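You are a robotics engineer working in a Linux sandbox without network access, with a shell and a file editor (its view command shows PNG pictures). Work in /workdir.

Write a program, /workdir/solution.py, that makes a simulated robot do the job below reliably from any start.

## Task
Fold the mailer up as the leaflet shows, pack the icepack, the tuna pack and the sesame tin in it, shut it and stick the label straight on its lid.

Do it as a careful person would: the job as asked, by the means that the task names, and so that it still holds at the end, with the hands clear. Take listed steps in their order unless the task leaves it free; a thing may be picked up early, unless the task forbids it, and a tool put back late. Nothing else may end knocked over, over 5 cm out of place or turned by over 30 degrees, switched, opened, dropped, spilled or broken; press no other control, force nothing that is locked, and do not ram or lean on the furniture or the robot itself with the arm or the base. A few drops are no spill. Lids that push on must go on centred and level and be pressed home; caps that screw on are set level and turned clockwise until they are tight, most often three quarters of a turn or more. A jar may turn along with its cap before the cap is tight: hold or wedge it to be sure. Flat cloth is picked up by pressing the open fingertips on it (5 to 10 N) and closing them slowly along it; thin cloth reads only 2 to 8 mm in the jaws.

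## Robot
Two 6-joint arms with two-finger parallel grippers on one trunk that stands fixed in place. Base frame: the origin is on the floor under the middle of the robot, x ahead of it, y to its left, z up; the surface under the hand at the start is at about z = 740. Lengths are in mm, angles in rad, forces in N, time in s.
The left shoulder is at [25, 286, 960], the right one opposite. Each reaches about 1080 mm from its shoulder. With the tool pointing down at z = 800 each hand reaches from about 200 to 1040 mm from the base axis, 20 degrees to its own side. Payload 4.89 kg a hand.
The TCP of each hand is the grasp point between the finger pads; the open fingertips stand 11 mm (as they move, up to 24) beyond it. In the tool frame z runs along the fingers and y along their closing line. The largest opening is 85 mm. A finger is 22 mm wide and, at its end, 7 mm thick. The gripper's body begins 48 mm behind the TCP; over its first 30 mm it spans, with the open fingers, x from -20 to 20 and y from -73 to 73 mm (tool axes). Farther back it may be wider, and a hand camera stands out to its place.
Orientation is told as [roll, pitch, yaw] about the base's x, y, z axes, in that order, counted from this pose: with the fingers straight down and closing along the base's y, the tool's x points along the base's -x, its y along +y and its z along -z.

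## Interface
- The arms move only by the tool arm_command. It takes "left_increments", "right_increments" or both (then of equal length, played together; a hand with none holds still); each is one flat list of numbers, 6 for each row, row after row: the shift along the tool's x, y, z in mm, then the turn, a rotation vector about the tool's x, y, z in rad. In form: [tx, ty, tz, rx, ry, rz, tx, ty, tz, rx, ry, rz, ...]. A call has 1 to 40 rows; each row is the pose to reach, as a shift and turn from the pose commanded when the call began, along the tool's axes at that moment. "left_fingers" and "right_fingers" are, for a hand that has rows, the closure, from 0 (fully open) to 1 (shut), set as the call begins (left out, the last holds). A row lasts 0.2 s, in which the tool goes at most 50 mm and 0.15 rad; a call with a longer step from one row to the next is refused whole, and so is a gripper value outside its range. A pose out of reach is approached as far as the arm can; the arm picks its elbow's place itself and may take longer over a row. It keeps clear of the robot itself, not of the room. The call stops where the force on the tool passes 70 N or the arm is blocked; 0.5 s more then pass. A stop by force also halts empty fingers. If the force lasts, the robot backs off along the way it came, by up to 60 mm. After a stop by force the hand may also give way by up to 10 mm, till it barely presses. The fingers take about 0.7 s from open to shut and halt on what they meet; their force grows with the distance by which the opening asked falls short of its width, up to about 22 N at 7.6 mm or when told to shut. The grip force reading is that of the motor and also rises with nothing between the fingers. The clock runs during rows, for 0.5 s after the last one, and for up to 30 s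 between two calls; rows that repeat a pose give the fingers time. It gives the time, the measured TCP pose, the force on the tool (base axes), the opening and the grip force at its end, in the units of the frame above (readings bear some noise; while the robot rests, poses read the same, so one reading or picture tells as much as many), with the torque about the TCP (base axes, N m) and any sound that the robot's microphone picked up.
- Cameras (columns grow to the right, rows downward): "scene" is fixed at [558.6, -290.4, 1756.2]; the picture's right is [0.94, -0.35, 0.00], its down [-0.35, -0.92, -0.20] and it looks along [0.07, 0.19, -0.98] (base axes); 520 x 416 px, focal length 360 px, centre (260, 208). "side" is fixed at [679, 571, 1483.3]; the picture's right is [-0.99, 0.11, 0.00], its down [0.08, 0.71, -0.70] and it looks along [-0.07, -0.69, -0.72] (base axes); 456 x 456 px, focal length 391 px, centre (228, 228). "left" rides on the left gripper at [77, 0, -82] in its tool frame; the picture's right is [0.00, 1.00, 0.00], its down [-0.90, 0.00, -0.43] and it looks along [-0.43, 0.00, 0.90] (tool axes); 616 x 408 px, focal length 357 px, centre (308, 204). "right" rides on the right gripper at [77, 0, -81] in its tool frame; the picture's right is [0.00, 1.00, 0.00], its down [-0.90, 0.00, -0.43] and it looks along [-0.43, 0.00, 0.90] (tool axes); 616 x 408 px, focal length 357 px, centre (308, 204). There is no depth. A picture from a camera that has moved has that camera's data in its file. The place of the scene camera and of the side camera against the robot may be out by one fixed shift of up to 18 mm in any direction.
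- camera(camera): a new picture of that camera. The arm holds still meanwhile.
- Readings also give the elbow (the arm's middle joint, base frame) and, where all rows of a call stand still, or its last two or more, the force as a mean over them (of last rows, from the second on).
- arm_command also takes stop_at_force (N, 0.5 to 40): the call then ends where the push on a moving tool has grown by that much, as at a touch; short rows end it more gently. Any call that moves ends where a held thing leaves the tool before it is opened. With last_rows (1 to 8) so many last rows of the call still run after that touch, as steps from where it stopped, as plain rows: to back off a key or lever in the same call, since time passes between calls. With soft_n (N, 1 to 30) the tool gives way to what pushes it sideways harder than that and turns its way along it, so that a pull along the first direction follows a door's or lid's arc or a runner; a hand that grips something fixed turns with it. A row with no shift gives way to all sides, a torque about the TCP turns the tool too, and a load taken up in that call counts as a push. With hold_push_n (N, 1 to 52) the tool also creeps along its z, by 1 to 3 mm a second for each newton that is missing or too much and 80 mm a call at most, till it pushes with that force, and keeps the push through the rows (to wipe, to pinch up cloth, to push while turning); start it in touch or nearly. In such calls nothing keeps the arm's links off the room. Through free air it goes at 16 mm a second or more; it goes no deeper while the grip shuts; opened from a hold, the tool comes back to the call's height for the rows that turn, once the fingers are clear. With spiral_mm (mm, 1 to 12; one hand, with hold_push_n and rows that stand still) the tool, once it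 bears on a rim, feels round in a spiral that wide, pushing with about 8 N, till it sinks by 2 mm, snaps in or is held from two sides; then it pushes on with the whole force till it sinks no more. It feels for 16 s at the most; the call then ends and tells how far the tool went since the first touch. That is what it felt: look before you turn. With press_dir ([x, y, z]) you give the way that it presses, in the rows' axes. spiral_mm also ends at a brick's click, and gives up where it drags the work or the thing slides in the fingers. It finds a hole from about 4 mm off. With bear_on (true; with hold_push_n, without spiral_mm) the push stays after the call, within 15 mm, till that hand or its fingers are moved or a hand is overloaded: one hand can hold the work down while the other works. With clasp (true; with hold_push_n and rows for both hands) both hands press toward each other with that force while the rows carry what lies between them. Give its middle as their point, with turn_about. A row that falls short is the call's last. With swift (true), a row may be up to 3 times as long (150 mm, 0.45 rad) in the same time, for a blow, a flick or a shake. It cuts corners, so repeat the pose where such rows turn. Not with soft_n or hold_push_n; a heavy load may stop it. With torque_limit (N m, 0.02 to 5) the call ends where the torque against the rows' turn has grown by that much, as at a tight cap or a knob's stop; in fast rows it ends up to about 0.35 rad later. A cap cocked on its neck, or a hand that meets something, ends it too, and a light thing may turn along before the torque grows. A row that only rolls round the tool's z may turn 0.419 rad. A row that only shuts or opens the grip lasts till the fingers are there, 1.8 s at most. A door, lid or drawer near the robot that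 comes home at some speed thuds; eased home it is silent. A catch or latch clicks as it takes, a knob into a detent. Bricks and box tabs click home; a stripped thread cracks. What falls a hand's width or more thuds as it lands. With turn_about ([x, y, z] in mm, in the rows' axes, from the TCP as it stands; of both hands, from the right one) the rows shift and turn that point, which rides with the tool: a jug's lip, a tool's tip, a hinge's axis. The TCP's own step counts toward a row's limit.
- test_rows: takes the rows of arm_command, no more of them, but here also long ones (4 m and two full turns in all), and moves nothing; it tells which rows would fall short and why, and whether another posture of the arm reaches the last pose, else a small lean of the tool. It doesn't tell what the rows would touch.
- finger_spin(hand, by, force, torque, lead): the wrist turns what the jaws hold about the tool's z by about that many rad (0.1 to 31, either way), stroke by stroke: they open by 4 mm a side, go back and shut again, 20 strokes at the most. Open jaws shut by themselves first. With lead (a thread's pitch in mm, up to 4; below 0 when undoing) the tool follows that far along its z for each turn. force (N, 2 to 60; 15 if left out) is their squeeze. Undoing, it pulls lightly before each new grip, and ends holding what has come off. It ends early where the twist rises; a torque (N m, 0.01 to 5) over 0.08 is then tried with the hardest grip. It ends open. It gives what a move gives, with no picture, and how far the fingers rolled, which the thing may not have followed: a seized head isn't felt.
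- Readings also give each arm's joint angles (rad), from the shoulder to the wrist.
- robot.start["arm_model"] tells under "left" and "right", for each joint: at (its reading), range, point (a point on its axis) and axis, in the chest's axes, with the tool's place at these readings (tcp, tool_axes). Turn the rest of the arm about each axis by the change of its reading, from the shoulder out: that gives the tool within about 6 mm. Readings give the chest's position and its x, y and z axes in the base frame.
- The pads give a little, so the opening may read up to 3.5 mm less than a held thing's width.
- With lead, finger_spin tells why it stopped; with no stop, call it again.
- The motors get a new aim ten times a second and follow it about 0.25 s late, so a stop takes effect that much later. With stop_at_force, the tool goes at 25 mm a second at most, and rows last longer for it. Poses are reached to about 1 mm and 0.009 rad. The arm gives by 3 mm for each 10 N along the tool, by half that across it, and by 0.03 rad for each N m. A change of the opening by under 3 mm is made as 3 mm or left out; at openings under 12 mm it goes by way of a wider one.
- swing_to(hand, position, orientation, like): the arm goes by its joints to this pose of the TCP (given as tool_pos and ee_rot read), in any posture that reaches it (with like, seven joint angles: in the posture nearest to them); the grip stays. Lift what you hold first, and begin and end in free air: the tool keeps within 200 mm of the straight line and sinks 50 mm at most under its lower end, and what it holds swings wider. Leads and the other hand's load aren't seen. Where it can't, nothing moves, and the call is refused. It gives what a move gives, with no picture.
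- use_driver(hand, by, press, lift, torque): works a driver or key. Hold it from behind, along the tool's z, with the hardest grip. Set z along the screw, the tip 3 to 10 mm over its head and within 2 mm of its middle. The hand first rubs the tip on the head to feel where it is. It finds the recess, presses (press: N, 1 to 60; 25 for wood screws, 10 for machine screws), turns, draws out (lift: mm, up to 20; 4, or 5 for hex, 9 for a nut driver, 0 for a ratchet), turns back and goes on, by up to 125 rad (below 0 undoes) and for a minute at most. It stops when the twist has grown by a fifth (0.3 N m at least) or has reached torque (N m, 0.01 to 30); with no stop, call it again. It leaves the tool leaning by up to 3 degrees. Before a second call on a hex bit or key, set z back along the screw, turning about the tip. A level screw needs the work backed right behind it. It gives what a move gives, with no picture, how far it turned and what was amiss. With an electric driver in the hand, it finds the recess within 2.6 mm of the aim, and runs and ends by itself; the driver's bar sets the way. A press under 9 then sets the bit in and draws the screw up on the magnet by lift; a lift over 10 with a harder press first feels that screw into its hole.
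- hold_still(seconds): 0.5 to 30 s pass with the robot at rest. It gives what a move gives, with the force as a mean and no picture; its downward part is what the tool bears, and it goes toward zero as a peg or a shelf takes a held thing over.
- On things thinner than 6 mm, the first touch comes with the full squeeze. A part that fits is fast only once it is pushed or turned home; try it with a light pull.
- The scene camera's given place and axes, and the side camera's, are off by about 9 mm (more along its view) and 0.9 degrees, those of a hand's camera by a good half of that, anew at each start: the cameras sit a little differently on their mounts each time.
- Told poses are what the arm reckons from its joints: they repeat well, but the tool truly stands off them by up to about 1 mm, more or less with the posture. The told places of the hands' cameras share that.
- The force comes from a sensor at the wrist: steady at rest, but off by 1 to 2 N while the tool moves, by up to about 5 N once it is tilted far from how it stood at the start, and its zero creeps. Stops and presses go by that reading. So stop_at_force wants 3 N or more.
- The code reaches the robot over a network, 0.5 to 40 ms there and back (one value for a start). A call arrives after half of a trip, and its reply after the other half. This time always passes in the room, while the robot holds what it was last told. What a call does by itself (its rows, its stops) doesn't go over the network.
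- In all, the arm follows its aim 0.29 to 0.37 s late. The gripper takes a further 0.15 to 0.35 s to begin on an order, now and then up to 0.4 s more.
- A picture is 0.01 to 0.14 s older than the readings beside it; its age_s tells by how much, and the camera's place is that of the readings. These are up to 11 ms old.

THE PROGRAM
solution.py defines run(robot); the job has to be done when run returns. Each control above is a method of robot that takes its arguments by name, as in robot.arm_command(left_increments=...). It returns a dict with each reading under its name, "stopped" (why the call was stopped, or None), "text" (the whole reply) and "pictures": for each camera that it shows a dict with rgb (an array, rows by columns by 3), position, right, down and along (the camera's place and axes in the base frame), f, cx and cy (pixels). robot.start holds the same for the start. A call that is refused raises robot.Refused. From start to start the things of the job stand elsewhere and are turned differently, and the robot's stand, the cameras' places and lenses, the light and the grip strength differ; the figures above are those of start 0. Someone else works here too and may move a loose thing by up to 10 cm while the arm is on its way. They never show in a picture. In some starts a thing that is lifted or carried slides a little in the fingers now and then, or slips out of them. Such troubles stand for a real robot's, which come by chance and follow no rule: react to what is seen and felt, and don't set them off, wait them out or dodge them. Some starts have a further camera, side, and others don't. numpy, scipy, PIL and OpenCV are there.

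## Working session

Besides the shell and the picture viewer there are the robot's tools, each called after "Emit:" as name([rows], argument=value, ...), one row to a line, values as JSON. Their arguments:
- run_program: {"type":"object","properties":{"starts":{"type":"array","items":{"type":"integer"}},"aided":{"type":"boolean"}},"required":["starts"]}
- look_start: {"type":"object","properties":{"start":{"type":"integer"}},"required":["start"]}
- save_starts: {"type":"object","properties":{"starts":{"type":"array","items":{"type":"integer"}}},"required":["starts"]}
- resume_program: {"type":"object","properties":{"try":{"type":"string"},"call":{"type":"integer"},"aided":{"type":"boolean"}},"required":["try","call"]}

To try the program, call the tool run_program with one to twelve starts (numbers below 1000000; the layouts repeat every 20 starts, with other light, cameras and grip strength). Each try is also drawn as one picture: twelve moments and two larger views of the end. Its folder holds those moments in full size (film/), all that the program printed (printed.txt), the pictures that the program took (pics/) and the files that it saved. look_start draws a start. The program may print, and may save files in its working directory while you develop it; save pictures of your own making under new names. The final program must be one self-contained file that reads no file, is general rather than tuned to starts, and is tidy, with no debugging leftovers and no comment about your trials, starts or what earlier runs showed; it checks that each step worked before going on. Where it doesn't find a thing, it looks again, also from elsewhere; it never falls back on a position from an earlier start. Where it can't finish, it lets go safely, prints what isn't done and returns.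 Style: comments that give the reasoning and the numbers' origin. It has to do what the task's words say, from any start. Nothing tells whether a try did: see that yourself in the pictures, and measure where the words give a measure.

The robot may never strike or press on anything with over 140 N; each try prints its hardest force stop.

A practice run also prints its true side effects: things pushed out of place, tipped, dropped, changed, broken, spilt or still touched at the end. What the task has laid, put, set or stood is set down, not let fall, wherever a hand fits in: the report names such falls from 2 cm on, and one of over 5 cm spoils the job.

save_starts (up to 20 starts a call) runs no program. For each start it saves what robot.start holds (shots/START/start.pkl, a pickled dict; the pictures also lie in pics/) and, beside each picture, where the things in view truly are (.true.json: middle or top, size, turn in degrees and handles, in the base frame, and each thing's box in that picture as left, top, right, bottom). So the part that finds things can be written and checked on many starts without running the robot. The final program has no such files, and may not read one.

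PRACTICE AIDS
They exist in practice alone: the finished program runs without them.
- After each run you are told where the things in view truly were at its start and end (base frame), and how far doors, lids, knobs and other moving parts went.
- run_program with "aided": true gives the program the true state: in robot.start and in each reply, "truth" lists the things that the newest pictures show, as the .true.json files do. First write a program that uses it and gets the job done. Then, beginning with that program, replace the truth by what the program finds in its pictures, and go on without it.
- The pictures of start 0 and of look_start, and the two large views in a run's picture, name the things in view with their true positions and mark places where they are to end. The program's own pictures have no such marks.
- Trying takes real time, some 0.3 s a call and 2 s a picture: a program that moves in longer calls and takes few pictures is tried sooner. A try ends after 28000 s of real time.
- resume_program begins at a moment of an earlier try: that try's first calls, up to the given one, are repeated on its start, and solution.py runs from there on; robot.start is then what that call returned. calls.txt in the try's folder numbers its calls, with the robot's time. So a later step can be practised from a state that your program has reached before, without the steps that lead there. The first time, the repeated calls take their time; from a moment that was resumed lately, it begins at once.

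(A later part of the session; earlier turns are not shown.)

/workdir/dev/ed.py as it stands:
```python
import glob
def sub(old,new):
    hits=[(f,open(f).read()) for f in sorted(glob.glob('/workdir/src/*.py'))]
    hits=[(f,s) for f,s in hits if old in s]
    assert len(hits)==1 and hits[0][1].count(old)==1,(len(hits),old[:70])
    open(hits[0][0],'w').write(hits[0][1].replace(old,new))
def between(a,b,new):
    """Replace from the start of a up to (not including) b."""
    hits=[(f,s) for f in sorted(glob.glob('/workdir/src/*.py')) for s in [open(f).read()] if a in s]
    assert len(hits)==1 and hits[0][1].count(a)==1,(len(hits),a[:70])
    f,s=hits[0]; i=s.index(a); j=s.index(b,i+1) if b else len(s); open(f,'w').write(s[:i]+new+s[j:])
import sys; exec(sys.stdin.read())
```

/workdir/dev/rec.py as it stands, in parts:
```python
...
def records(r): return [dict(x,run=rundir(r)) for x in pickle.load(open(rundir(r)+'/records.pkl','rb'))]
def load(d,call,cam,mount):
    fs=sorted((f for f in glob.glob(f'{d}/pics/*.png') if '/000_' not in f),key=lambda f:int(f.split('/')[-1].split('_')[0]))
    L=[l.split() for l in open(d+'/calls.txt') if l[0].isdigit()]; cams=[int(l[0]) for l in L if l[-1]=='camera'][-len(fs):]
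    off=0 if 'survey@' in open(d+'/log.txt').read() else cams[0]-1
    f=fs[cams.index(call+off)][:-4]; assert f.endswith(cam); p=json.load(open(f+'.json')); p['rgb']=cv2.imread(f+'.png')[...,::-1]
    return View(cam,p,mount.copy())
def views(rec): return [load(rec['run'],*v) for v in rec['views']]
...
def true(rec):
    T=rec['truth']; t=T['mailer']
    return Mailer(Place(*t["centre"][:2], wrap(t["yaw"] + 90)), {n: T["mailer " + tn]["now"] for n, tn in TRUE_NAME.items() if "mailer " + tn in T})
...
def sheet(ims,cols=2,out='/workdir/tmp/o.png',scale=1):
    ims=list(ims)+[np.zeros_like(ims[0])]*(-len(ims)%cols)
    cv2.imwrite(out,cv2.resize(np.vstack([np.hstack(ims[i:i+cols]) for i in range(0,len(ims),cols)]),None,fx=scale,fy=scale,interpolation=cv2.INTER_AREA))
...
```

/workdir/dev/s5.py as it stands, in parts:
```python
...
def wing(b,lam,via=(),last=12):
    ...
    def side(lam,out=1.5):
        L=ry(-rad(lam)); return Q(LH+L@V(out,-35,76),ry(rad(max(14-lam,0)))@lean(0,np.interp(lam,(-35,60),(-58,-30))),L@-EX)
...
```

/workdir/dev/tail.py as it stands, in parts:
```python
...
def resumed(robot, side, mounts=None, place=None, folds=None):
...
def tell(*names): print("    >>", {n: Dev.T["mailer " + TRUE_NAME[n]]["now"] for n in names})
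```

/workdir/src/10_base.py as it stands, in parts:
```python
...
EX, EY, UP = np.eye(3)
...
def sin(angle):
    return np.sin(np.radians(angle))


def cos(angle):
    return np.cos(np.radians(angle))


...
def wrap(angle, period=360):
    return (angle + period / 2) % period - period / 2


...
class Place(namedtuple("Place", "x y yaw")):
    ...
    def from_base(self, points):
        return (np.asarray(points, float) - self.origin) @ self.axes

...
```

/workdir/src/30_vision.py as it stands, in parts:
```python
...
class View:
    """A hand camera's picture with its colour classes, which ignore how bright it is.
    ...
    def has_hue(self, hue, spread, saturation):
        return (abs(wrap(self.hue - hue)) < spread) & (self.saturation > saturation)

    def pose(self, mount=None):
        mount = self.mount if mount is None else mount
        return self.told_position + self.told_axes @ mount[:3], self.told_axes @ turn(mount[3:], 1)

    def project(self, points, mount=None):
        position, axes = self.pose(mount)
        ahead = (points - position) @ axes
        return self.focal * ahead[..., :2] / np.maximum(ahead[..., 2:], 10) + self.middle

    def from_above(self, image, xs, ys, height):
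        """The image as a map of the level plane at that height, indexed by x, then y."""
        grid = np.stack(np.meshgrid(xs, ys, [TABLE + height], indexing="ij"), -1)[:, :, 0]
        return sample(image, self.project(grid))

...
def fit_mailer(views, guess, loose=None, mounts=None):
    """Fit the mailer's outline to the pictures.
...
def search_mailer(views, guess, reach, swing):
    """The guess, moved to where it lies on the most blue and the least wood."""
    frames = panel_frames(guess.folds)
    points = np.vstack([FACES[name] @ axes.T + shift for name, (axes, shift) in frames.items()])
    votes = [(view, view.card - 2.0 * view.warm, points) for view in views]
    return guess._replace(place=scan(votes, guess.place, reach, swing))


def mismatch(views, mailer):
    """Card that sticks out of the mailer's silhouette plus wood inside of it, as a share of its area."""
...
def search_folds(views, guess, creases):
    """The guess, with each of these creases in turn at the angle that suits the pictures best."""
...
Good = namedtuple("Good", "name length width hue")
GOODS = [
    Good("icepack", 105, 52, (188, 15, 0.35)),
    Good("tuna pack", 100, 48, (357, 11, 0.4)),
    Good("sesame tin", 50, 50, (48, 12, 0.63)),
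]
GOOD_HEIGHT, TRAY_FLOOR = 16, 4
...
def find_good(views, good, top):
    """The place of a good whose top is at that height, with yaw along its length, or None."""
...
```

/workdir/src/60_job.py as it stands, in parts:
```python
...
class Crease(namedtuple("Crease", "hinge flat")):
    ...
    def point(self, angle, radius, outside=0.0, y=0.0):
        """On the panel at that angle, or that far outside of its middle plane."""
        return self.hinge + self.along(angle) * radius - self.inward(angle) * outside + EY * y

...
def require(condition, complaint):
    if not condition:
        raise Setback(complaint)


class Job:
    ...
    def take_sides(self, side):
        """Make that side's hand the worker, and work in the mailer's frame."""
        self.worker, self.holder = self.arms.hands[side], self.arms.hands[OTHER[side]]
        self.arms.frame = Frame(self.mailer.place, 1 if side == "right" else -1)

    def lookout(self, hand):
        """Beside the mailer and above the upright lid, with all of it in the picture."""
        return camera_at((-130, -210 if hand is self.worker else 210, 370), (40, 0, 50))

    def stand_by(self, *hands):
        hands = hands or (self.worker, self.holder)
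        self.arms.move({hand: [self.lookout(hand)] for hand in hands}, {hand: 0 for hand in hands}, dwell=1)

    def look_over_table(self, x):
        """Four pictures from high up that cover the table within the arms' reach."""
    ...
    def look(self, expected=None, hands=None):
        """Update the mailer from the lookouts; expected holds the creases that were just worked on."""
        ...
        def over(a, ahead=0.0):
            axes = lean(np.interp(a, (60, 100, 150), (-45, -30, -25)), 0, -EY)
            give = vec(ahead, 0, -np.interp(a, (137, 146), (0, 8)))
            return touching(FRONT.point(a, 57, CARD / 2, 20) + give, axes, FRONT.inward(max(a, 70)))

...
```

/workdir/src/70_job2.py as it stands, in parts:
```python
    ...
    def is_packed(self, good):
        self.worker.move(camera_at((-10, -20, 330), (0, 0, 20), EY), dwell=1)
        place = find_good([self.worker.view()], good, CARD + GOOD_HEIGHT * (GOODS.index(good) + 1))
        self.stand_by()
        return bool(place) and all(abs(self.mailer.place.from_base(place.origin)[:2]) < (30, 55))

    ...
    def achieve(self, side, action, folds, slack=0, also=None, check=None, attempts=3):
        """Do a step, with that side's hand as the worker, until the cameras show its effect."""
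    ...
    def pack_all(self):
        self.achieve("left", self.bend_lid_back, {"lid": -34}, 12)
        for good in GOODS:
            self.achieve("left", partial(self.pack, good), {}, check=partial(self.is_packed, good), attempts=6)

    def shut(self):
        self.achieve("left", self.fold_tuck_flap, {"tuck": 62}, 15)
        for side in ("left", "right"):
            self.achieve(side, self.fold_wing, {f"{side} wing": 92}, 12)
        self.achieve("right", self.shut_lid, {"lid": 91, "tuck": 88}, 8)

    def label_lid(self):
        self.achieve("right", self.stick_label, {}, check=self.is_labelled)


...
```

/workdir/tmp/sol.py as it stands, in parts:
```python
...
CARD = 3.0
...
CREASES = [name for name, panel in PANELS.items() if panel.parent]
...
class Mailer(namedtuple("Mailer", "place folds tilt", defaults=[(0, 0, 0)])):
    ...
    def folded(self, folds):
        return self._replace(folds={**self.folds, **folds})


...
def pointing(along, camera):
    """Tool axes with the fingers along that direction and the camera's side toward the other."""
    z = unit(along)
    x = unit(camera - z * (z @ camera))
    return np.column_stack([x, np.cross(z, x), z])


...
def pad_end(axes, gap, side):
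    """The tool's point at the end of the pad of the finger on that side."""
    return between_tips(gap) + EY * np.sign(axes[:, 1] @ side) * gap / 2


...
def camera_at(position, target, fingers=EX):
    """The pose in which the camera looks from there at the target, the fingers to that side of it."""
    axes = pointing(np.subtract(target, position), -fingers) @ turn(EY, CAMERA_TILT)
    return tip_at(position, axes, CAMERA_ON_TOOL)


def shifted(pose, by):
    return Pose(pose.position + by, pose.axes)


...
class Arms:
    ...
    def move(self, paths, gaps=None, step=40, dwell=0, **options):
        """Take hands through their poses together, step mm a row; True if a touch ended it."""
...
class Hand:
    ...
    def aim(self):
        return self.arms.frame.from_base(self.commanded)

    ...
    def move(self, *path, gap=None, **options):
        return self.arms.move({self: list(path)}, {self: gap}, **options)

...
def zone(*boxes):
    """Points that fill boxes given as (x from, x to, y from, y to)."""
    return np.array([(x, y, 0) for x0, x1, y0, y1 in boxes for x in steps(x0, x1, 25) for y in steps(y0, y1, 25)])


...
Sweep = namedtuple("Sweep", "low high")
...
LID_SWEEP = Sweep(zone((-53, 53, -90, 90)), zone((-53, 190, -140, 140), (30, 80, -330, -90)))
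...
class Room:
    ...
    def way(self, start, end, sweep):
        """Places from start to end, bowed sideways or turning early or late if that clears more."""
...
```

```bash
cd /workdir && sed -n '/== bend_lid_back/,$p' runs/046_start43/log.txt | cut -c1-190
```

```text
== bend_lid_back left call 197 t 405.8
   198 pinch_front_wall:934 t410 |r [-54 70 108] F[0 0 0] g58.4
  check_unmoved@199 support=169 moved 0.8 
   200 pinch_front_wall:936 t412 |r [-52 45 48] F[0 0 0] g58.4
   201 pinch_front_wall:937 t415 |r [-52 45 48] F[0 0 0] g2.7
  best place [509.4  -3.4  -2.2] 33.8 edge 400
   202 bend_lid_back:1209 t419 |l [18 -12 148] F[0 0 0] g0.0
   203 bend_lid_back:1210 t422 |l [131 -11 98] F[-2 0 3] g0.0 lid=-69
   204 bend_lid_back:1211 t424 |l [65 -11 151] F[1 0 1] g0.0 lid=-35
   205 bend_lid_back:1212 t426 |l [35 -71 170] F[0 1 1] g0.0
   206 release_front_wall:949 t428 |r [-51 45 48] F[0 0 0] g30.0
   207 release_front_wall:950 t429 |r [-52 80 108] F[0 0 0] g30.0
   208 stand_by:832 t433 |l [-56 -150 280] F[1 1 1] g0.0 |r [-56 151 280] F[0 1 0] g0.0
  look@209 seen=True misfit=0.0000 0.3s [509.6  -3.2  -1.9] err[ 0.6 -0.2  0.1] lbe=85(89) rbe=84(90)
== icepack left call 210 t 432.6
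   211 pinch_front_wall:934 t436 |r [-55 70 108] F[0 0 0] g58.0
  check_unmoved@212 support=165 moved 0.2 
   213 pinch_front_wall:936 t438 |r [-51 45 48] F[0 0 0] g58.0
   214 pinch_front_wall:937 t441 |r [-51 45 48] F[0 0 0] g2.7
   215 pick_up:1224 t445 |l [0 19 142] F[-1 0 -1] g68.5
  icepack@216 [796.1 201.   39.6] ([795.0, 201.0, 752.0], 40.0, 0)
   217 pick_up:1237 t450 |l [0 -37 29] F[0 0 0] g68.5
   218 pick_up:1239 t453 |l [0 -37 1] F[0 -1 1] g68.5 STOP stopped in row 11 (left hand): the force on the tool changed by as muc
   219 pick_up:1242 t454 |l [0 -38 9] F[0 0 -1] g68.5
   220 pick_up:1243 t457 |l [0 -38 9] F[0 0 -1] g52.1
      moved: icepack [795.0, 201.0, 752.0] -140.0 -> [795.0, 201.0, 864.0] -140.0 tilt 0
   221 pick_up:1245 t458 |l [0 -38 121] F[0 -1 -2] g52.1
   222 pack:1271 t460 |l [251 -189 121] F[0 0 -2] g52.1
      moved: icepack [795.0, 201.0, 864.0] -140.0 -> [503.0, -1.0, 853.0] 89.0 tilt 16
   223 pack:1271 t465 |l [-7 -39 121] F[-1 -1 -1] g52.1 lid=-11 tuck=1 lw=143
      moved: icepack [503.0, -1.0, 853.0] 89.0 -> [509.0, -2.0, 784.0] 89.0 tilt 16
   224 pack:1271 t467 |l [-1 -39 52] F[-2 0 0] g52.1
      moved: icepack [509.0, -2.0, 784.0] 89.0 -> [508.0, -2.0, 766.0] 89.0 tilt 16
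   225 pack:1273 t470 |l [-2 -38 34] F[-1 0 -1] g52.1 STOP stopped in row 12 (left hand): the force on the tool changed by as muc
   226 pack:1274 t471 |l [-1 -39 37] F[-2 0 -2] g52.1
      moved: icepack [508.0, -1.0, 769.0] 89.0 -> [507.0, 1.0, 751.0] 89.0 tilt 0
   227 pack:1275 t473 |l [-1 -39 37] F[-2 0 0] g56.1
   228 pack:1277 t475 |l [-9 -37 167] F[0 0 -1] g56.1 lid=-5 lw=102
   229 release_front_wall:949 t477 |r [-51 45 48] F[0 0 0] g30.0
   230 release_front_wall:950 t478 |r [-52 81 108] F[0 0 -1] g30.0
   231 stand_by:832 t481 |l [-55 -150 280] F[1 1 2] g0.0 |r [-56 151 280] F[0 0 0] g0.0
  look@232 seen=False misfit=0.0468 4.4s [511.2  -3.9  -2.2] err[ 1.2  0.1 -0.2] front=76(90) lfe=78(90) lbe=85(89) lw=0(102) rfe=96(90) rbe=85(90)
   234 is_packed:1281 t490 |l [-5 13 203] F[-1 0 -1] g0.0
  icepack@235 [507.6   2.9 -90. ] ([507.0, 1.0, 751.0], -90.0, 0)
   236 stand_by:832 t493 |l [-55 -150 280] F[0 1 1] g0.0 |r [-56 151 280] F[0 0 1] g0.0
== tuna pack left call 236 t 493.4
   237 pinch_front_wall:934 t497 |r [-55 70 108] F[0 1 0] g58.0
  check_unmoved@238 support=158 moved 0.6 
   239 pinch_front_wall:936 t499 |r [-52 45 48] F[0 0 0] g58.0
   240 pinch_front_wall:937 t502 |r [-52 45 48] F[0 0 0] g2.7
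   241 pick_up:1224 t505 |l [0 19 144] F[-1 0 -1] g64.9
  tuna pack@242 [689.4 329.1  39.8] ([689.0, 328.0, 752.0], 40.0, 0)
   243 pick_up:1237 t511 |l [0 0 30] F[0 0 0] g64.9
   244 pick_up:1239 t514 |l [0 1 -2] F[0 0 1] g64.9
   245 pick_up:1242 t515 |l [0 1 11] F[0 0 0] g64.9
   246 pick_up:1243 t517 |l [0 1 12] F[0 0 0] g48.1
      moved: tuna pack [689.0, 328.0, 752.0] -140.0 -> [689.0, 328.0, 864.0] -140.0 tilt 0
   247 pick_up:1245 t519 |l [0 0 123] F[0 -1 -1] g48.1
   248 pack:1271 t520 |l [166 -340 123] F[-1 0 -1] g48.1
      moved: tuna pack [689.0, 328.0, 864.0] -140.0 -> [506.0, -3.0, 862.0] 88.0 tilt 1
   249 pack:1271 t528 |l [-5 1 122] F[-1 0 -1] g48.1 lw=144
      moved: tuna pack [506.0, -3.0, 862.0] 88.0 -> [512.0, -3.0, 793.0] 88.0 tilt 1
   250 pack:1271 t529 |l [1 0 53] F[-1 0 0] g48.1 lid=-12
      moved: tuna pack [512.0, -3.0, 793.0] 88.0 -> [511.0, -3.0, 779.0] 88.0 tilt 1
   251 pack:1273 t532 |l [1 0 39] F[-1 0 -1] g48.1 STOP stopped in row 9 (left hand): the force on the tool changed by as much
   252 pack:1274 t533 |l [0 0 40] F[-1 0 -1] g48.1
      moved: tuna pack [511.0, -3.0, 781.0] 88.0 -> [512.0, -3.0, 767.0] 88.0 tilt 0
   253 pack:1275 t534 |l [0 0 40] F[-2 0 0] g52.1
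   254 pack:1277 t537 |l [-11 -1 168] F[0 1 0] g52.1 lid=-5 lw=102
   255 release_front_wall:949 t538 |r [-52 45 48] F[0 0 0] g30.0
   256 release_front_wall:950 t540 |r [-53 80 107] F[0 1 -1] g30.0
   257 stand_by:832 t543 |l [-56 -151 280] F[1 1 1] g0.0 |r [-57 150 279] F[0 0 0] g0.0
  look@258 seen=False misfit=0.0423 4.4s [510.6  -3.9  -2. ] err[0.6 0.1 0. ] lw=0(102) rbe=85(90)
   260 is_packed:1281 t551 |l [-6 12 204] F[0 0 -1] g0.0
  tuna pack@261 [512.1  -2.   87.9] ([511.0, -3.0, 767.0], 88.0, 0)
   262 stand_by:832 t555 |l [-56 -152 280] F[1 1 1] g0.0 |r [-56 151 279] F[0 1 0] g0.0
== sesame tin left call 262 t 555.1
   263 pinch_front_wall:934 t558 |r [-55 70 108] F[0 0 0] g58.0
  check_unmoved@264 support=151 moved 0.8 
   265 pinch_front_wall:936 t561 |r [-51 45 48] F[0 0 0] g58.0
   266 pinch_front_wall:937 t564 |r [-51 45 47] F[0 1 0] g2.7
   267 pick_up:1224 t567 |l [1 20 143] F[-1 0 -1] g66.4
  sesame tin@268 [743.7 264.9 -71.6] ([742.0, 265.0, 752.0], 40.0, 0)
   269 pick_up:1237 t570 |l [1 1 29] F[0 0 0] g66.4
   270 pick_up:1239 t573 |l [1 1 -2] F[0 0 2] g66.4
   271 pick_up:1242 t575 |l [1 1 11] F[0 0 0] g66.4
   272 pick_up:1243 t578 |l [1 1 11] F[0 0 0] g49.1
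      moved: sesame tin [744.0, 265.0, 752.0] -140.0 -> [744.0, 265.0, 864.0] -140.0 tilt 0
   273 pick_up:1245 t579 |l [0 1 123] F[0 0 -1] g49.1
   274 pack:1271 t580 |l [224 -276 123] F[0 0 -1] g49.1
      moved: sesame tin [744.0, 265.0, 864.0] -140.0 -> [505.0, -2.0, 863.0] -141.0 tilt 0
   275 pack:1271 t586 |l [-6 0 122] F[0 0 -1] g49.1
      moved: sesame tin [505.0, -2.0, 863.0] -141.0 -> [510.0, -3.0, 795.0] -141.0 tilt 0
   276 pack:1271 t588 |l [0 0 53] F[-1 0 0] g49.1 lid=-11
   277 pack:1273 t590 |l [0 0 42] F[-1 1 0] g49.1 STOP stopped in row 7 (left hand): the force on the tool changed by as much
   278 pack:1274 t591 |l [0 0 43] F[-1 0 0] g49.1
   279 pack:1275 t593 |l [0 0 43] F[-2 0 0] g53.5
   280 pack:1277 t595 |l [-10 0 166] F[0 0 -1] g54.0 lid=-5
   281 release_front_wall:949 t597 |r [-52 45 47] F[0 1 0] g30.0
   282 release_front_wall:950 t598 |r [-52 80 107] F[0 1 -1] g30.0
   283 stand_by:832 t602 |l [-55 -150 280] F[1 1 1] g0.0 |r [-57 151 280] F[0 1 -1] g0.0
  look@284 seen=False misfit=0.0424 3.8s [510.6  -3.8  -1.9] err[0.6 0.2 0.1] lbe=84(89) lw=0(102) rbe=85(90)
   286 is_packed:1281 t609 |l [-6 12 203] F[-1 -1 -1] g0.0
  sesame tin@287 None ([510.0, -3.0, 783.0], 39.0, 0)
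   288 stand_by:832 t613 |l [-55 -150 280] F[1 1 1] g0.0 |r [-57 151 280] F[0 1 -1] g0.0
   289 pinch_front_wall:934 t616 |r [-55 70 109] F[1 1 0] g58.0
  check_unmoved@290 support=153 moved 0.7 
   291 pinch_front_wall:936 t619 |r [-52 45 48] F[0 0 0] g58.0
   292 pinch_front_wall:937 t622 |r [-52 45 48] F[0 0 0] g2.7
   293 pick_up:1224 t625 |l [1 20 143] F[-1 0 -1] g65.9
  sesame tin@294 None ([510.0, -3.0, 783.0], 39.0, 0)
  !! SETBACK the sesame tin isn't where it was
   295 back_off:1513 t627 |l [1 20 143] F[-1 0 -1] g77.9
   296 back_off:1514 t629 |l [0 39 214] F[-1 0 -2] g77.9
   297 back_off:1515 t630 |l [0 39 250] F[0 0 -1] g77.9
   298 back_off:1513 t632 |r [-286 312 48] F[0 0 -1] g14.7
   299 back_off:1514 t634 |r [-287 337 116] F[0 1 0] g14.7
   300 back_off:1515 t635 |r [-287 337 250] F[0 1 0] g14.7
   301 stand_by:832 t639 |l [-57 -151 279] F[1 1 1] g0.0 |r [-57 151 280] F[0 1 0] g0.0
  look@302 seen=False misfit=0.0421 4.4s [510.5  -3.9  -1.8] err[0.5 0.1 0.2] lbe=84(89) lw=0(102) rbe=84(90)
   304 is_packed:1281 t647 |l [-6 12 203] F[-1 0 -1] g0.0
  sesame tin@305 None ([510.0, -3.0, 783.0], 39.0, 0)
   306 stand_by:832 t651 |l [-56 -152 280] F[0 1 1] g0.0 |r [-57 150 280] F[0 1 -1] g0.0
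   307 look_over_table:839 t654 |l [570 421 419] F[-1 -1 0] g0.0 |r [570 -100 420] F[0 0 0] g0.0
   310 look_over_table:839 t656 |l [570 181 419] F[0 -1 0] g0.0 |r [570 -339 420] F[0 0 0] g0.0
  sesame tin@308 None ([510.0, -3.0, 783.0], 39.0, 0)
   313 stand_by:832 t658 |l [367 73 373] F[-1 0 -1] g0.0 |r [367 -180 373] F[0 0 0] g0.0 STOP stopped in row 9 (left hand): the arm was blocked (arm near the other 
  !! SETBACK stopped in row 9 (left hand): the arm was blocked (arm near the other arm); the commanded pose is now the measured one
   314 stand_by:832 t661 |l [-54 -151 280] F[1 1 2] g0.0 |r [-53 152 280] F[0 1 -1] g0.0
  look@315 seen=False misfit=0.0437 4.3s [510.6  -3.6  -1.8] err[0.6 0.4 0.2] lbe=84(90) lt=97(93) lw=0(102) rbe=84(90)
   317 is_packed:1281 t669 |l [-4 12 204] F[0 0 -1] g0.0
  sesame tin@318 None ([510.0, -3.0, 783.0], 39.0, 0)
   319 stand_by:832 t673 |l [-54 -151 281] F[1 1 1] g0.0 |r [-54 152 280] F[0 1 -1] g0.0
   320 look_over_table:839 t675 |l [573 421 420] F[0 -1 0] g0.0 |r [573 -101 421] F[0 0 0] g0.0
   323 look_over_table:839 t678 |l [573 180 420] F[0 0 0] g0.0 |r [573 -342 421] F[0 0 0] g0.0
  sesame tin@321 None ([510.0, -3.0, 783.0], 39.0, 0)
   326 stand_by:832 t680 |l [377 78 375] F[-1 -1 0] g0.0 |r [377 -188 375] F[0 1 -1] g0.0 STOP stopped in row 9 (left hand): the arm was blocked (arm near the other 
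  !! SETBACK stopped in row 9 (left hand): the arm was blocked (arm near the other arm); the commanded pose is now the measured one
   327 stand_by:832 t682 |l [-54 -152 281] F[0 1 2] g0.0 |r [-54 152 281] F[0 1 0] g0.0
  look@328 seen=False misfit=0.0434 4.7s [510.7  -3.6  -1.8] err[0.7 0.4 0.2] lbe=85(90) lw=0(102) rfe=94(90) rbe=84(90) rt=97(93)
   330 is_packed:1281 t691 |l [-3 11 204] F[-1 0 -1] g0.0
  sesame tin@331 None ([510.0, -3.0, 783.0], 39.0, 0)
   332 stand_by:832 t695 |l [-54 -152 280] F[1 2 1] g0.0 |r [-54 152 281] F[0 1 0] g0.0
   333 look_over_table:839 t697 |l [573 421 420] F[-1 -1 0] g0.0 |r [573 -101 420] F[-1 0 -1] g0.0
   336 look_over_table:839 t700 |l [573 181 420] F[0 0 -1] g0.0 |r [573 -341 420] F[0 0 0] g0.0
  sesame tin@334 None ([510.0, -3.0, 783.0], 39.0, 0)
   339 stand_by:832 t702 |l [367 72 373] F[-1 0 -1] g0.0 |r [367 -180 373] F[-1 0 0] g0.0 STOP stopped in row 9 (left hand): the arm was blocked (arm near the other 
  !! SETBACK stopped in row 9 (left hand): the arm was blocked (arm near the other arm); the commanded pose is now the measured one
   340 stand_by:832 t704 |l [-54 -152 281] F[0 1 2] g0.0 |r [-54 152 280] F[0 1 0] g0.0
  look@341 seen=False misfit=0.0433 4.3s [510.5  -3.8  -1.8] err[0.5 0.2 0.2] lbe=85(90) lw=0(102)
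   343 is_packed:1281 t713 |l [-4 12 204] F[-1 0 -1] g0.0
  sesame tin@344 None ([510.0, -3.0, 783.0], 39.0, 0)
   345 stand_by:832 t716 |l [-54 -151 281] F[0 1 1] g0.0 |r [-53 152 280] F[0 1 0] g0.0
   346 look_over_table:839 t719 |l [573 421 420] F[-1 -1 0] g0.0 |r [573 -101 420] F[-1 0 -1] g0.0
   349 look_over_table:839 t721 |l [573 181 420] F[-1 0 0] g0.0 |r [573 -341 420] F[0 0 0] g0.0
  sesame tin@347 None ([510.0, -3.0, 783.0], 39.0, 0)
   352 stand_by:832 t724 |l [370 74 374] F[-1 -1 -1] g0.0 |r [370 -182 373] F[-1 0 -1] g0.0 STOP stopped in row 9 (left hand): the arm was blocked (arm near the other 
  !! SETBACK stopped in row 9 (left hand): the arm was blocked (arm near the other arm); the commanded pose is now the measured one
   353 stand_by:832 t726 |l [-54 -151 281] F[0 1 1] g0.0 |r [-53 152 280] F[0 1 0] g0.0
  look@354 seen=False misfit=0.0438 4.3s [510.6  -3.9  -1.8] err[0.6 0.1 0.2] lfe=94(90) lbe=83(90) lw=0(102) rbe=83(90)
   356 is_packed:1281 t734 |l [-4 12 204] F[-1 0 -1] g0.0
  sesame tin@357 None ([510.0, -3.0, 783.0], 39.0, 0)
   358 stand_by:832 t738 |l [-54 -151 281] F[1 1 1] g0.0 |r [-53 152 280] F[0 1 0] g0.0
  !! SETBACK stopped in row 9 (left hand): the arm was blocked (arm near the other arm); the commanded pose is now the measured one
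Stopped: stopped in row 9 (left hand): the arm was blocked (arm near the other arm); the commanded pose is now the measured one. Not done: packing, shutting, labelling.
```

```bash
cd /workdir && python3 dev/rec.py <<'EOF'
R=[r for r in records('046') if r['kind']=='good' and r['good']=='sesame tin']
ims=[]
for r in R[:4]:
    for v in views(r)[:1]:
        t=r['truth']['sesame tin']['centre']; p=v.project(np.array([[t[0],t[1],t[2]+8.]]))[0]; 
        print(r['views'][0][0],p)
        ims.append(np.uint8(v.rgb[...,::-1]))
        x,y=np.int32(p)
        if 0<x<616 and 0<y<408:
            s=np.s_[max(y-8,0):y+8,max(x-8,0):x+8]
            print(' tin',np.median(v.smooth[s].reshape(-1,3),0),np.percentile(v.hue[s],[10,50,90]),np.percentile(v.saturation[s],[10,50,90]).round(2).tolist())
        print(' wood',np.median(v.smooth[v.warm],0),np.percentile(v.hue[v.warm],[1,10,50,90,99]),np.percentile(v.saturation[v.warm],[10,50,90]).round(2).tolist())
sheet(ims)
EOF
```

```text
2 [209.8 293.3]
 tin [136.1 106.4  19.3] [43.7 44.4 44.9] [0.77, 0.86, 0.92]
 wood [84.4 64.8 41. ] [15.4 19.6 31.7 35.  40.9] [0.39, 0.54, 0.8]
268 [294.9 210.9]
 tin [112.7  87.2  23.7] [41.2 42.5 43.3] [0.74, 0.79, 0.82]
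 wood [90.5 69.8 46.1] [28.  30.2 32.4 34.8 37. ] [0.42, 0.48, 0.56]
287 [305.3 214.4]
 tin [141.8 112.4  41.2] [41.  42.1 43. ] [0.65, 0.69, 0.74]
 wood [108.   82.5  51.6] [ 8.  16.6 32.1 35.1 37.7] [0.38, 0.52, 0.84]
294 [-46.9 621.9]
 wood [83.2 64.1 42.1] [27.8 30.2 32.5 34.9 37. ] [0.43, 0.48, 0.57]
```

View /workdir/tmp/o.png

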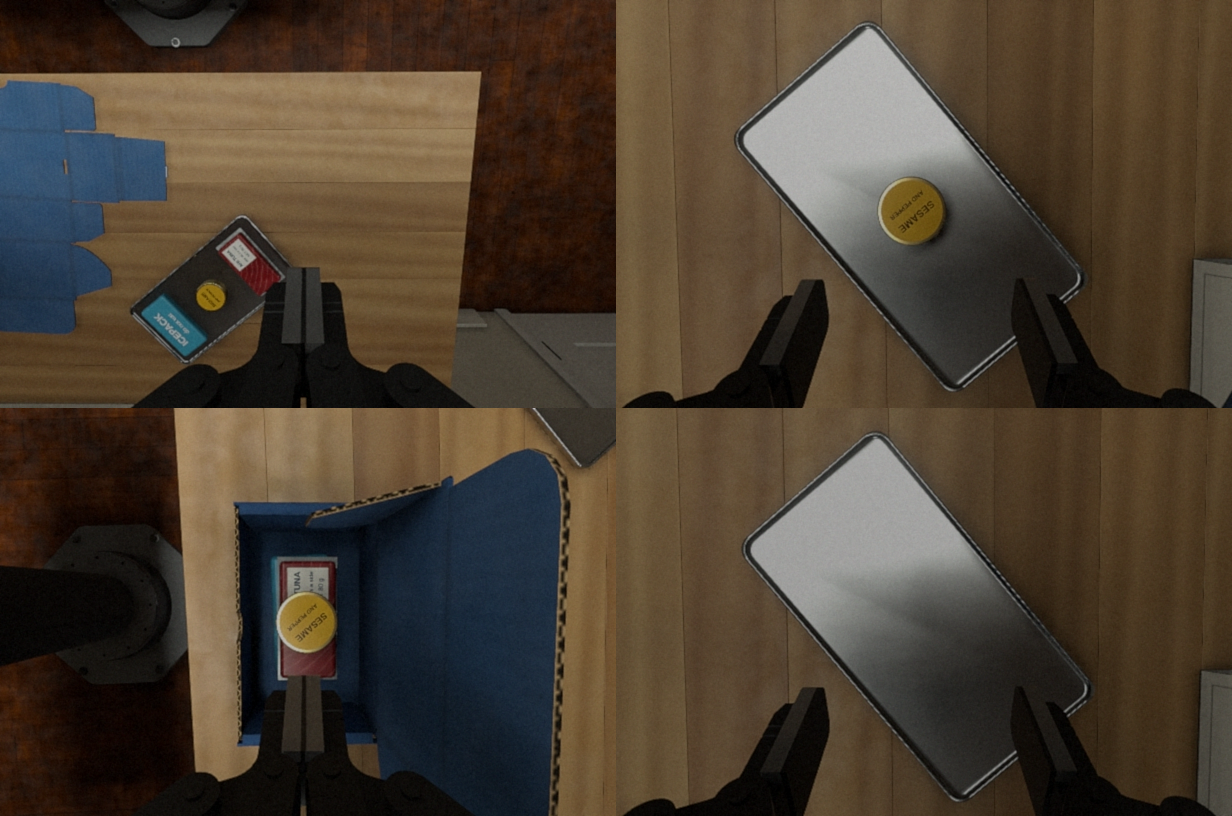

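```bash
cd /workdir && python3 dev/rec.py <<'EOF'
rows={g.name:[] for g in GOODS}
for k in range(20):
  for f in sorted(glob.glob(f'shots/{k}/pics/*.png')):
    if not f.endswith(('left.png','side.png','scene.png')): continue
    p=json.load(open(f[:-4]+'.json')); p['rgb']=cv2.imread(f)[...,::-1]
    v=View('left',p,np.zeros(6)); T={t['name']:t for t in json.load(open(f[:-4]+'.true.json'))['things']}
    wood=v.warm&(abs(v.hue-33)<12)
    for g in GOODS:
        if g.name not in T: continue
        b=T[g.name].get('box') or [x for x in T[g.name].values() if isinstance(x,list) and len(x)==4][0]
        x0,y0,x1,y1=np.int32(b); 
        if x0<2 or y0<2 or x1>v.hue.shape[1]-2 or y1>v.hue.shape[0]-2: continue
        s=np.s_[y0:y1,x0:x1]; m=(abs(wrap(v.hue[s]-g.hue[0]))<(11 if 'tin' in g.name else 25))&(v.saturation[s]>0.25)
        if m.sum()<30: continue
        h=wrap(v.hue[s][m]-g.hue[0])+g.hue[0]
        rows[g.name].append((k,f[-8:-4],np.median(v.hue[wood]),np.percentile(v.hue[wood],99),np.median(v.saturation[wood]),*np.percentile(h,[10,50,90]),*np.percentile(v.saturation[s][m],[10,50])))
for n,r in rows.items():
    print(n)
    for x in r:
        if x[1]=='left' : print(x[0],x[1],' '.join(f'{a:.2f}' for a in x[2:]))
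    a=np.array([x[2:] for x in r]); print('min',a.min(0).round(2).tolist(),'\nmax',a.max(0).round(2).tolist(), 'rel',(a[:,4]-a[:,0]).min(),(a[:,4]-a[:,0]).max())
EOF
```

```text
Traceback (most recent call last):
  File "/workdir/dev/rec.py", line 38, in <module>
    exec(sys.stdin.read())
    ~~~~^^^^^^^^^^^^^^^^^^
  File "<string>", line 10, in <module>
IndexError: list index out of range
```

```bash
cd /workdir && python3 - <<'EOF'
import json,glob
f=sorted(glob.glob('shots/3/pics/*left.true.json'))[0]
d=json.load(open(f)); print(d.keys()); print([t for t in d['things'] if 'tin' in t['name']])
EOF
```

```text
dict_keys(['time_s', 'things'])
[{'name': 'sesame tin', 'centre': [742.0, 265.0, 752.0], 'size': [50.0, 50.0, 16.0], 'yaw': -140.0, 'tilt': 0, 'foot_top_z': [744.0, 760.0], 'box': [195, 188, 244, 235]}]
```

```bash
cd /workdir && python3 dev/rec.py <<'EOF'
rows={g.name:[] for g in GOODS}
for k in range(20):
  for f in sorted(glob.glob(f'shots/{k}/pics/*.png')):
    if not f.endswith(('left.png','side.png','scene.png')): continue
    p=json.load(open(f[:-4]+'.json')); p['rgb']=cv2.imread(f)[...,::-1]
    v=View('left',p,np.zeros(6)); T={t['name']:t for t in json.load(open(f[:-4]+'.true.json'))['things']}
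    wood=v.warm&(abs(v.hue-33)<12)
    for g in GOODS:
        if not T.get(g.name,{}).get('box'): continue
        x0,y0,x1,y1=np.int32(T[g.name]['box']); 
        if x0<2 or y0<2 or x1>v.hue.shape[1]-2 or y1>v.hue.shape[0]-2: continue
        s=np.s_[y0:y1,x0:x1]; m=(abs(wrap(v.hue[s]-g.hue[0]))<(11 if 'tin' in g.name else 25))&(v.saturation[s]>0.25)
        if m.sum()<30: continue
        h=wrap(v.hue[s][m]-g.hue[0])+g.hue[0]
        rows[g.name].append((k,f[-8:-4],np.median(v.hue[wood]),np.percentile(v.hue[wood],99),np.median(v.saturation[wood]),*np.percentile(h,[10,50,90]),*np.percentile(v.saturation[s][m],[10,50])))
for n,r in rows.items():
    print(n,len(r))
    for x in r:
        if x[1]=='left' and 'tin' in n: print(x[0],x[1],' '.join(f'{a:.2f}' for a in x[2:]))
    a=np.array([x[2:] for x in r]); print('min',a.min(0).round(2).tolist(),'\nmax',a.max(0).round(2).tolist(), 'rel',(a[:,4]-a[:,0]).min(),(a[:,4]-a[:,0]).max())
EOF
```

```text
icepack 60
min [28.27, 31.86, 0.35, 179.75, 180.96, 189.67, 0.26, 0.32] 
max [36.9, 43.7, 0.54, 202.11, 203.69, 209.52, 0.38, 0.66] rel 146.9880828857422 172.83458137512207
tuna pack 59
min [28.27, 31.86, 0.35, 343.28, 352.08, 353.27, 0.26, 0.32] 
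max [36.9, 43.7, 0.54, 363.75, 367.56, 378.31, 0.46, 0.66] rel 318.3456573486328 336.7538642883301
sesame tin 57
0 left 32.16 34.37 0.49 40.00 47.02 49.33 0.43 0.69
1 left 31.49 43.59 0.48 40.31 44.32 46.93 0.59 0.80
2 left 34.47 40.89 0.46 43.52 45.72 46.51 0.38 0.80
3 left 32.05 38.82 0.51 39.47 42.57 43.26 0.49 0.85
4 left 36.90 39.42 0.39 44.84 49.57 51.16 0.37 0.68
5 left 31.51 37.69 0.51 38.77 42.66 43.41 0.48 0.80
6 left 32.53 35.74 0.46 39.86 45.92 48.27 0.40 0.71
7 left 33.47 36.60 0.47 41.49 44.81 45.51 0.39 0.79
8 left 35.98 40.23 0.40 45.60 47.12 48.30 0.35 0.77
9 left 33.09 35.76 0.46 40.17 44.59 45.53 0.40 0.74
10 left 30.95 33.83 0.40 41.04 44.74 45.19 0.36 0.77
11 left 34.04 36.51 0.42 42.44 47.75 49.22 0.34 0.75
12 left 31.10 33.14 0.45 39.73 43.88 44.85 0.39 0.80
13 left 32.27 37.44 0.48 39.08 43.06 44.19 0.45 0.79
14 left 30.55 37.17 0.48 38.81 40.76 41.67 0.40 0.84
15 left 36.68 40.08 0.35 44.08 48.36 48.98 0.35 0.71
16 left 30.19 33.18 0.51 38.22 42.13 42.80 0.46 0.76
17 left 30.57 40.65 0.48 39.51 42.31 43.07 0.46 0.83
18 left 33.60 36.65 0.44 42.62 45.56 46.23 0.35 0.76
19 left 36.16 40.46 0.38 45.78 51.35 55.87 0.35 0.63
min [28.27, 31.86, 0.35, 37.22, 37.95, 38.52, 0.29, 0.33] 
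max [36.9, 43.7, 0.54, 51.02, 55.32, 58.21, 0.75, 0.85] rel 7.416168212890625 21.35296630859375
```

```bash
cd /workdir && python3 dev/ed.py <<'EOF'
sub('''    Good("icepack", 105, 52, (188, 15, 0.35)),
    Good("tuna pack", 100, 48, (357, 11, 0.4)),
    Good("sesame tin", 50, 50, (48, 12, 0.63)),''','''    Good("icepack", 105, 52, (188, 15)),
    Good("tuna pack", 100, 48, (357, 11)),
    Good("sesame tin", 50, 50, (48, 12)),''')
sub('''    for view in views:
        x, y, z = view.pose()[0]
        xs, ys = x + np.arange(-500, 600), y + np.arange(-600, 600)
        mask = np.uint8(view.from_above(view.has_hue(*good.hue), xs, ys, top) > 0.5)
''','''    # Strong colour alone sets the tin off from the wood, but gloss can pale the tops.
    for view, saturation in product(views, (0.6, 0.45, 0.3)):
        x, y, z = view.pose()[0]
        xs, ys = x + np.arange(-500, 600), y + np.arange(-600, 600)
        coloured = view.has_hue(*good.hue, saturation) & (abs(view.hue - view.wood_hue) > 5)
        mask = np.uint8(view.from_above(coloured, xs, ys, top) > 0.5)
''')
sub('''        # Wood and the cut edges cancel out of this, so that it measures the blue cover.
        wood = np.median(blue[self.warm] / red[self.warm]) if self.warm.any() else 0.5
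        self.blue = self.rgb[..., 2] - wood * self.rgb[..., 0]
''','''        wood = self.warm & self.has_hue(33, 11, 0.2)
        self.wood_hue = np.median(self.hue[wood]) if wood.any() else 33
        # Wood and the cut edges cancel out of this, so that it measures the blue cover.
        share = np.median(blue[self.warm] / red[self.warm]) if self.warm.any() else 0.5
        self.blue = self.rgb[..., 2] - share * self.rgb[..., 0]
''')
sub('from functools import partial\n','from functools import partial\nfrom itertools import product\n')
EOF
python3 dev/rec.py <<'EOF'
G={g.name:g for g in GOODS}
for r in [r for r in records('046') if r['kind']=='good'][:14]:
    t0=time.time(); p=find_good(views(r),G[r['good']],r['top']); t=r['truth'][r['good']]
    print(r['views'][0][0],r['good'],p and np.array(p),t['centre'],t['yaw'],round(time.time()-t0,2))
for k in range(20):
    f=glob.glob(f'shots/{k}/pics/*left.png')[0]
    p=json.load(open(f[:-4]+'.json')); p['rgb']=cv2.imread(f)[...,::-1]
    v=View('left',p,np.zeros(6)); T={t['name']:t for t in json.load(open(f[:-4]+'.true.json'))['things']}
    o=[]
    for g in GOODS:
        q=find_good([v],g,20); t=T.get(g.name)
        o.append(None if q is None else (np.r_[np.subtract(q[:2],t['centre'][:2]),wrap(q.yaw-t['yaw'],180)*(g.length>60)].round().astype(int).tolist() if t else 'FALSE'))
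    print(k,o,[T.get(g.name,{}).get('box') for g,x in zip(GOODS,o) if x is None])
EOF
```

```text
2 icepack [798.2 206.   40.1] [795.0, 201.0, 752.0] -140.0 0.96
2 tuna pack [694.8 329.7  41.1] [689.0, 328.0, 752.0] -140.0 0.85
2 sesame tin [749.3 266.2 -45. ] [742.0, 265.0, 752.0] -140.0 0.84
216 icepack [796.  201.1  39.8] [795.0, 201.0, 752.0] -140.0 0.22
235 icepack [507.6   2.9 -90. ] [507.0, 1.0, 751.0] 90.0 0.22
242 tuna pack [689.1 329.2  39.3] [689.0, 328.0, 752.0] -140.0 0.2
261 tuna pack [511.8  -1.9  87.8] [511.0, -3.0, 767.0] 88.0 0.22
268 sesame tin [743.8 265.  -90. ] [742.0, 265.0, 752.0] -140.0 0.24
287 sesame tin [512.3  -2.7 -55. ] [510.0, -3.0, 783.0] -141.0 0.24
294 sesame tin None [510.0, -3.0, 783.0] -141.0 0.24
305 sesame tin [512.3  -2.6  45. ] [510.0, -3.0, 783.0] -141.0 0.26
308 sesame tin [511.2 -15.7  34.7] [510.0, -3.0, 783.0] -141.0 0.85
318 sesame tin [512.4  -2.2 -45. ] [510.0, -3.0, 783.0] -141.0 0.19
321 sesame tin [511.8 -13.5 -90. ] [510.0, -3.0, 783.0] -141.0 0.81
0 [[2, 1, 0], [-2, 0, -1], [1, -1, 0]] []
1 [[-3, 2, 0], [-1, -1, 0], [-1, 0, 0]] []
2 [[-2, 1, 0], [-1, -2, 1], [2, -2, 0]] []
3 [[1, 4, 0], [5, 0, 0], [7, 0, 0]] []
4 [[-4, -5, -1], [-5, -2, 0], [-4, -4, 0]] []
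5 [[-3, -2, 1], [-3, -3, 1], [1, -1, 0]] []
6 [[-3, 5, -1], [-3, 6, 0], [0, 7, 0]] []
7 [[6, -3, 0], [7, -2, 0], [10, -2, 0]] []
8 [[0, 0, -1], [-1, 0, 0], [1, 2, 0]] []
9 [[-3, -1, 0], [1, 2, -1], [6, 0, 0]] []
10 [[2, 7, 0], [5, 6, 1], [8, 6, 0]] []
11 [[2, -8, 0], [4, -7, 1], [6, -7, 0]] []
12 [[1, 8, -1], [2, 2, 0], [4, 4, 0]] []
13 [[-1, 0, -1], [0, 2, 0], [5, 0, 0]] []
14 [[-13, 4, 0], [-5, 7, 0], [-7, 5, 0]] []
15 [[-9, 2, 0], [-9, 4, 0], [-3, 5, 0]] []
16 [[-4, -1, 0], [-8, -4, 0], [0, -1, 0]] []
17 [[-1, 0, 1], [-1, 0, 1], [2, 2, 0]] []
18 [[-16, -2, 0], None, [-9, -5, 0]] [[383, 208, 441, 300]]
19 [[-12, -1, 0], [-2, 0, 0], [-6, 0, 0]] []
```

```bash
cd /workdir && python3 dev/rec.py <<'EOF'
ims=[]
for k in (18,19):
    f=glob.glob(f'shots/{k}/pics/*left.png')[0]
    p=json.load(open(f[:-4]+'.json')); p['rgb']=cv2.imread(f)[...,::-1]
    v=View('left',p,np.zeros(6)); im=np.uint8(v.rgb[...,::-1]).copy(); ims.append(im.copy())
    im[v.has_hue(357,11,0.3)]=(0,255,0); ims.append(im)
sheet(ims)
EOF
```

```text
(no output)
```

View /workdir/tmp/o.png

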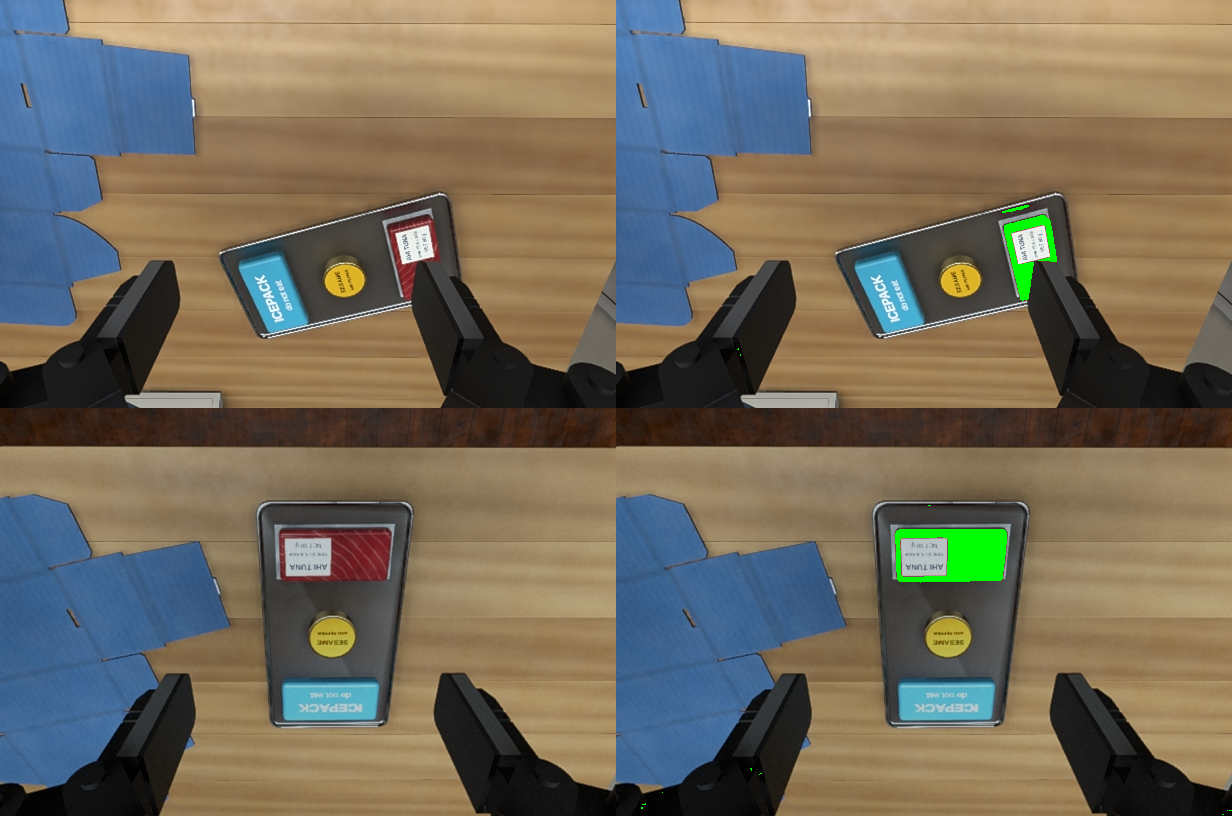

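```bash
cd /workdir && python3 dev/ed.py <<'EOF'
sub('''        The tool leans outward, so that the other finger clears the card. A slip leaves the edge
        a little off the table, where the pad gets a better hold if it leans more.
        """
        worker, gap = self.worker, 46
        start = crease.point(0, radius, CARD / 2, y) - inward * 7
        for slant in (5, 12, 5, 12, 5):
            axes = pointing(inward * sin(slant) - UP * cos(slant), camera)
            pad = pad_end(axes, gap, -inward)
''','''        The tool leans outward, so that the other finger clears the card. The fingertip drags on the
        table as it closes in; any higher, its rounded end would ride up over the edge.
        """
        worker, gap = self.worker, 46
        start = crease.point(0, radius, CARD / 2, y) - inward * 7
        axes = pointing(inward * sin(5) - UP * cos(5), camera)
        pad = pad_end(axes, gap, -inward)
        for _ in range(4):
''')
sub('inward * 7.5 + UP * 0.3','inward * 7.5 - UP * 0.3')
sub('''            print("    reached", round(reached, 1))\n''','')
sub('''        hands = hands or (self.worker, self.holder)
        self.arms.move({hand: [self.lookout(hand)]''','''        hands = hands or (self.worker, self.holder)
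        self.take_sides(self.worker.side)
        self.arms.move({hand: [self.lookout(hand)]''')
sub('''        self.goods, self.carrying = {}, False
''','''        self.goods, self.carrying, self.latched = {}, False, set()
''')
between('    def locate(self, views, expected):','    def look(self','''    def loose_creases(self, mailer, expected=()):
        """How far each bent crease may be from its angle; at rest, they shift as their neighbours are folded."""
        return {name: 8 if name in expected else 5 for name, angle in mailer.folds.items()
                if name not in self.latched and (angle or name in expected)}

    def locate(self, views, expected):
        """The mailer that suits the pictures best, and whether it truly suits them."""
        guess, free = self.mailer.folded(expected), [name for name in CREASES if name not in self.latched]
        best = np.inf, guess
        for search in (lambda: guess, lambda: search_folds(views, best[1], expected),
                       lambda: search_mailer(views, guess, 140, 36),
                       lambda: search_folds(views, search_mailer(views, self.mailer, 140, 36), expected),
                       lambda: search_folds(views, best[1], free)):
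            start = search()
            mailer, support = fit_mailer(views, start, self.loose_creases(start, expected))
            misfit = mismatch(views, mailer)
            if support > 40 and misfit < best[0]:
                best = misfit, mailer
            if best[0] < 0.008:
                break
        return best[1], best[0] < 0.03

''')
sub('dict.fromkeys(self.mailer.folds, 5))','self.loose_creases(self.mailer))')
sub('''        for side in ("right", "left"):
            self.achieve(side, self.fold_side_wall, {f"{side} {part}": 90 for part in ("outer", "top", "inner")}, 15)
''','''        for side in ("right", "left"):
            self.achieve(side, self.fold_side_wall, {f"{side} {part}": 90 for part in ("outer", "top", "inner")}, 15)
            # A latched side holds itself and both long walls square, more surely than a camera can tell.
            held = ["front", "back"] + [f"{side} {part}" for part in ("front ear", "back ear", "outer", "top", "inner")]
            self.mailer = self.mailer.folded(dict.fromkeys(held, 90))
            self.latched.update(held)
''')
sub('''        # In from the side, ahead of the lid's wing.
        for path in ([worker.aim], [over(-20, min(worker.aim.position[1], -150), 125), over(-5, -off_centre, 125)],
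                     [over(0, -off_centre, 110), over(0, -off_centre, 56)]):
''','''        # Round the lid's wing, which juts out to 139 mm, and in from the side.
        x, y, _ = worker.aim.position
        round_wing = [shifted(worker.aim, EY * min(-250 - y, 0))] * bool(x > 0) + [over(-20, min(y, -250), 125)]
        for path in ([worker.aim], round_wing, [over(-5, -off_centre, 125)],
                     [over(0, -off_centre, 110), over(0, -off_centre, 56)]):
''')
between('    def is_packed(self, good):','    # ------------------------------------------------------------ shutting','''    def is_packed(self, good):
        """Look into the mailer, and if the good isn't there, find out where it is."""
        def inside(place):
            return bool(place) and all(abs(self.mailer.place.from_base(place.origin)[:2]) < (45, 75))

        self.worker.move(camera_at((-10, -20, 330), (0, 0, 20), EY), dwell=1)
        place = find_good([self.worker.view()], good, CARD + GOOD_HEIGHT * (GOODS.index(good) + 1))
        self.stand_by()
        if not inside(place):
            self.goods[good] = place = find_good(self.look_over_table(520), good, TRAY_FLOOR + GOOD_HEIGHT)
            self.look()
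        return inside(place)

''')
sub('''        if not self.goods[good]:
            self.goods[good] = find_good(self.look_over_table(520), good, TRAY_FLOOR + GOOD_HEIGHT)
            self.look()
            require(self.goods[good], f"the {good.name} was not found")
''','''        require(self.goods[good], f"the {good.name} was not found")
''')
sub('''LID_SWEEP = Sweep(zone((-53, 53, -90, 90)), zone((-53, 190, -140, 140), (30, 80, -330, -90)))''',
'''LID_SWEEP = Sweep(zone((-53, 53, -90, 90), (-53, 150, -190, -90)), zone((-53, 190, -140, 140), (30, 80, -330, -90)))
BOX_SWEEP = Sweep(zone((-53, 53, -90, 90)), zone((-53, 53, -90, 90)))''')
sub('self.room.way(start, end, LID_SWEEP)','self.room.way(start, end, BOX_SWEEP)')
EOF
cat > dev/x1.py <<'EOF'
def DEV_RUN(robot):
    j = resumed(robot, "left", mounts={"left": [2.2,-6.7,-6.9,0,0,0.4], "right": [3.2,-3.3,3.9,0,0,-0.5]})
    held = ["front", "back"] + [f"{s} {p}" for s in ("left", "right") for p in ("front ear", "back ear", "outer", "top", "inner")]
    j.mailer = j.mailer.folded(dict.fromkeys(held, 90)); j.latched.update(held); j.look()
    try:
        j.pack_all(); j.shut(); j.label_lid()
    except Setback as e: print("Stopped", e)
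EOF
dev/build truth dev/x1.py; sed -n '190,200p' runs/046_start43/calls.txt
```

```text
loads
190 395.7 s arm_command
191 398.0 s arm_command
192 399.3 s arm_command
193 401.2 s arm_command
194 402.3 s arm_command
195 405.8 s arm_command
196 405.9 s camera
197 405.9 s camera
198 409.5 s arm_command
199 409.5 s camera
200 411.6 s arm_command
```

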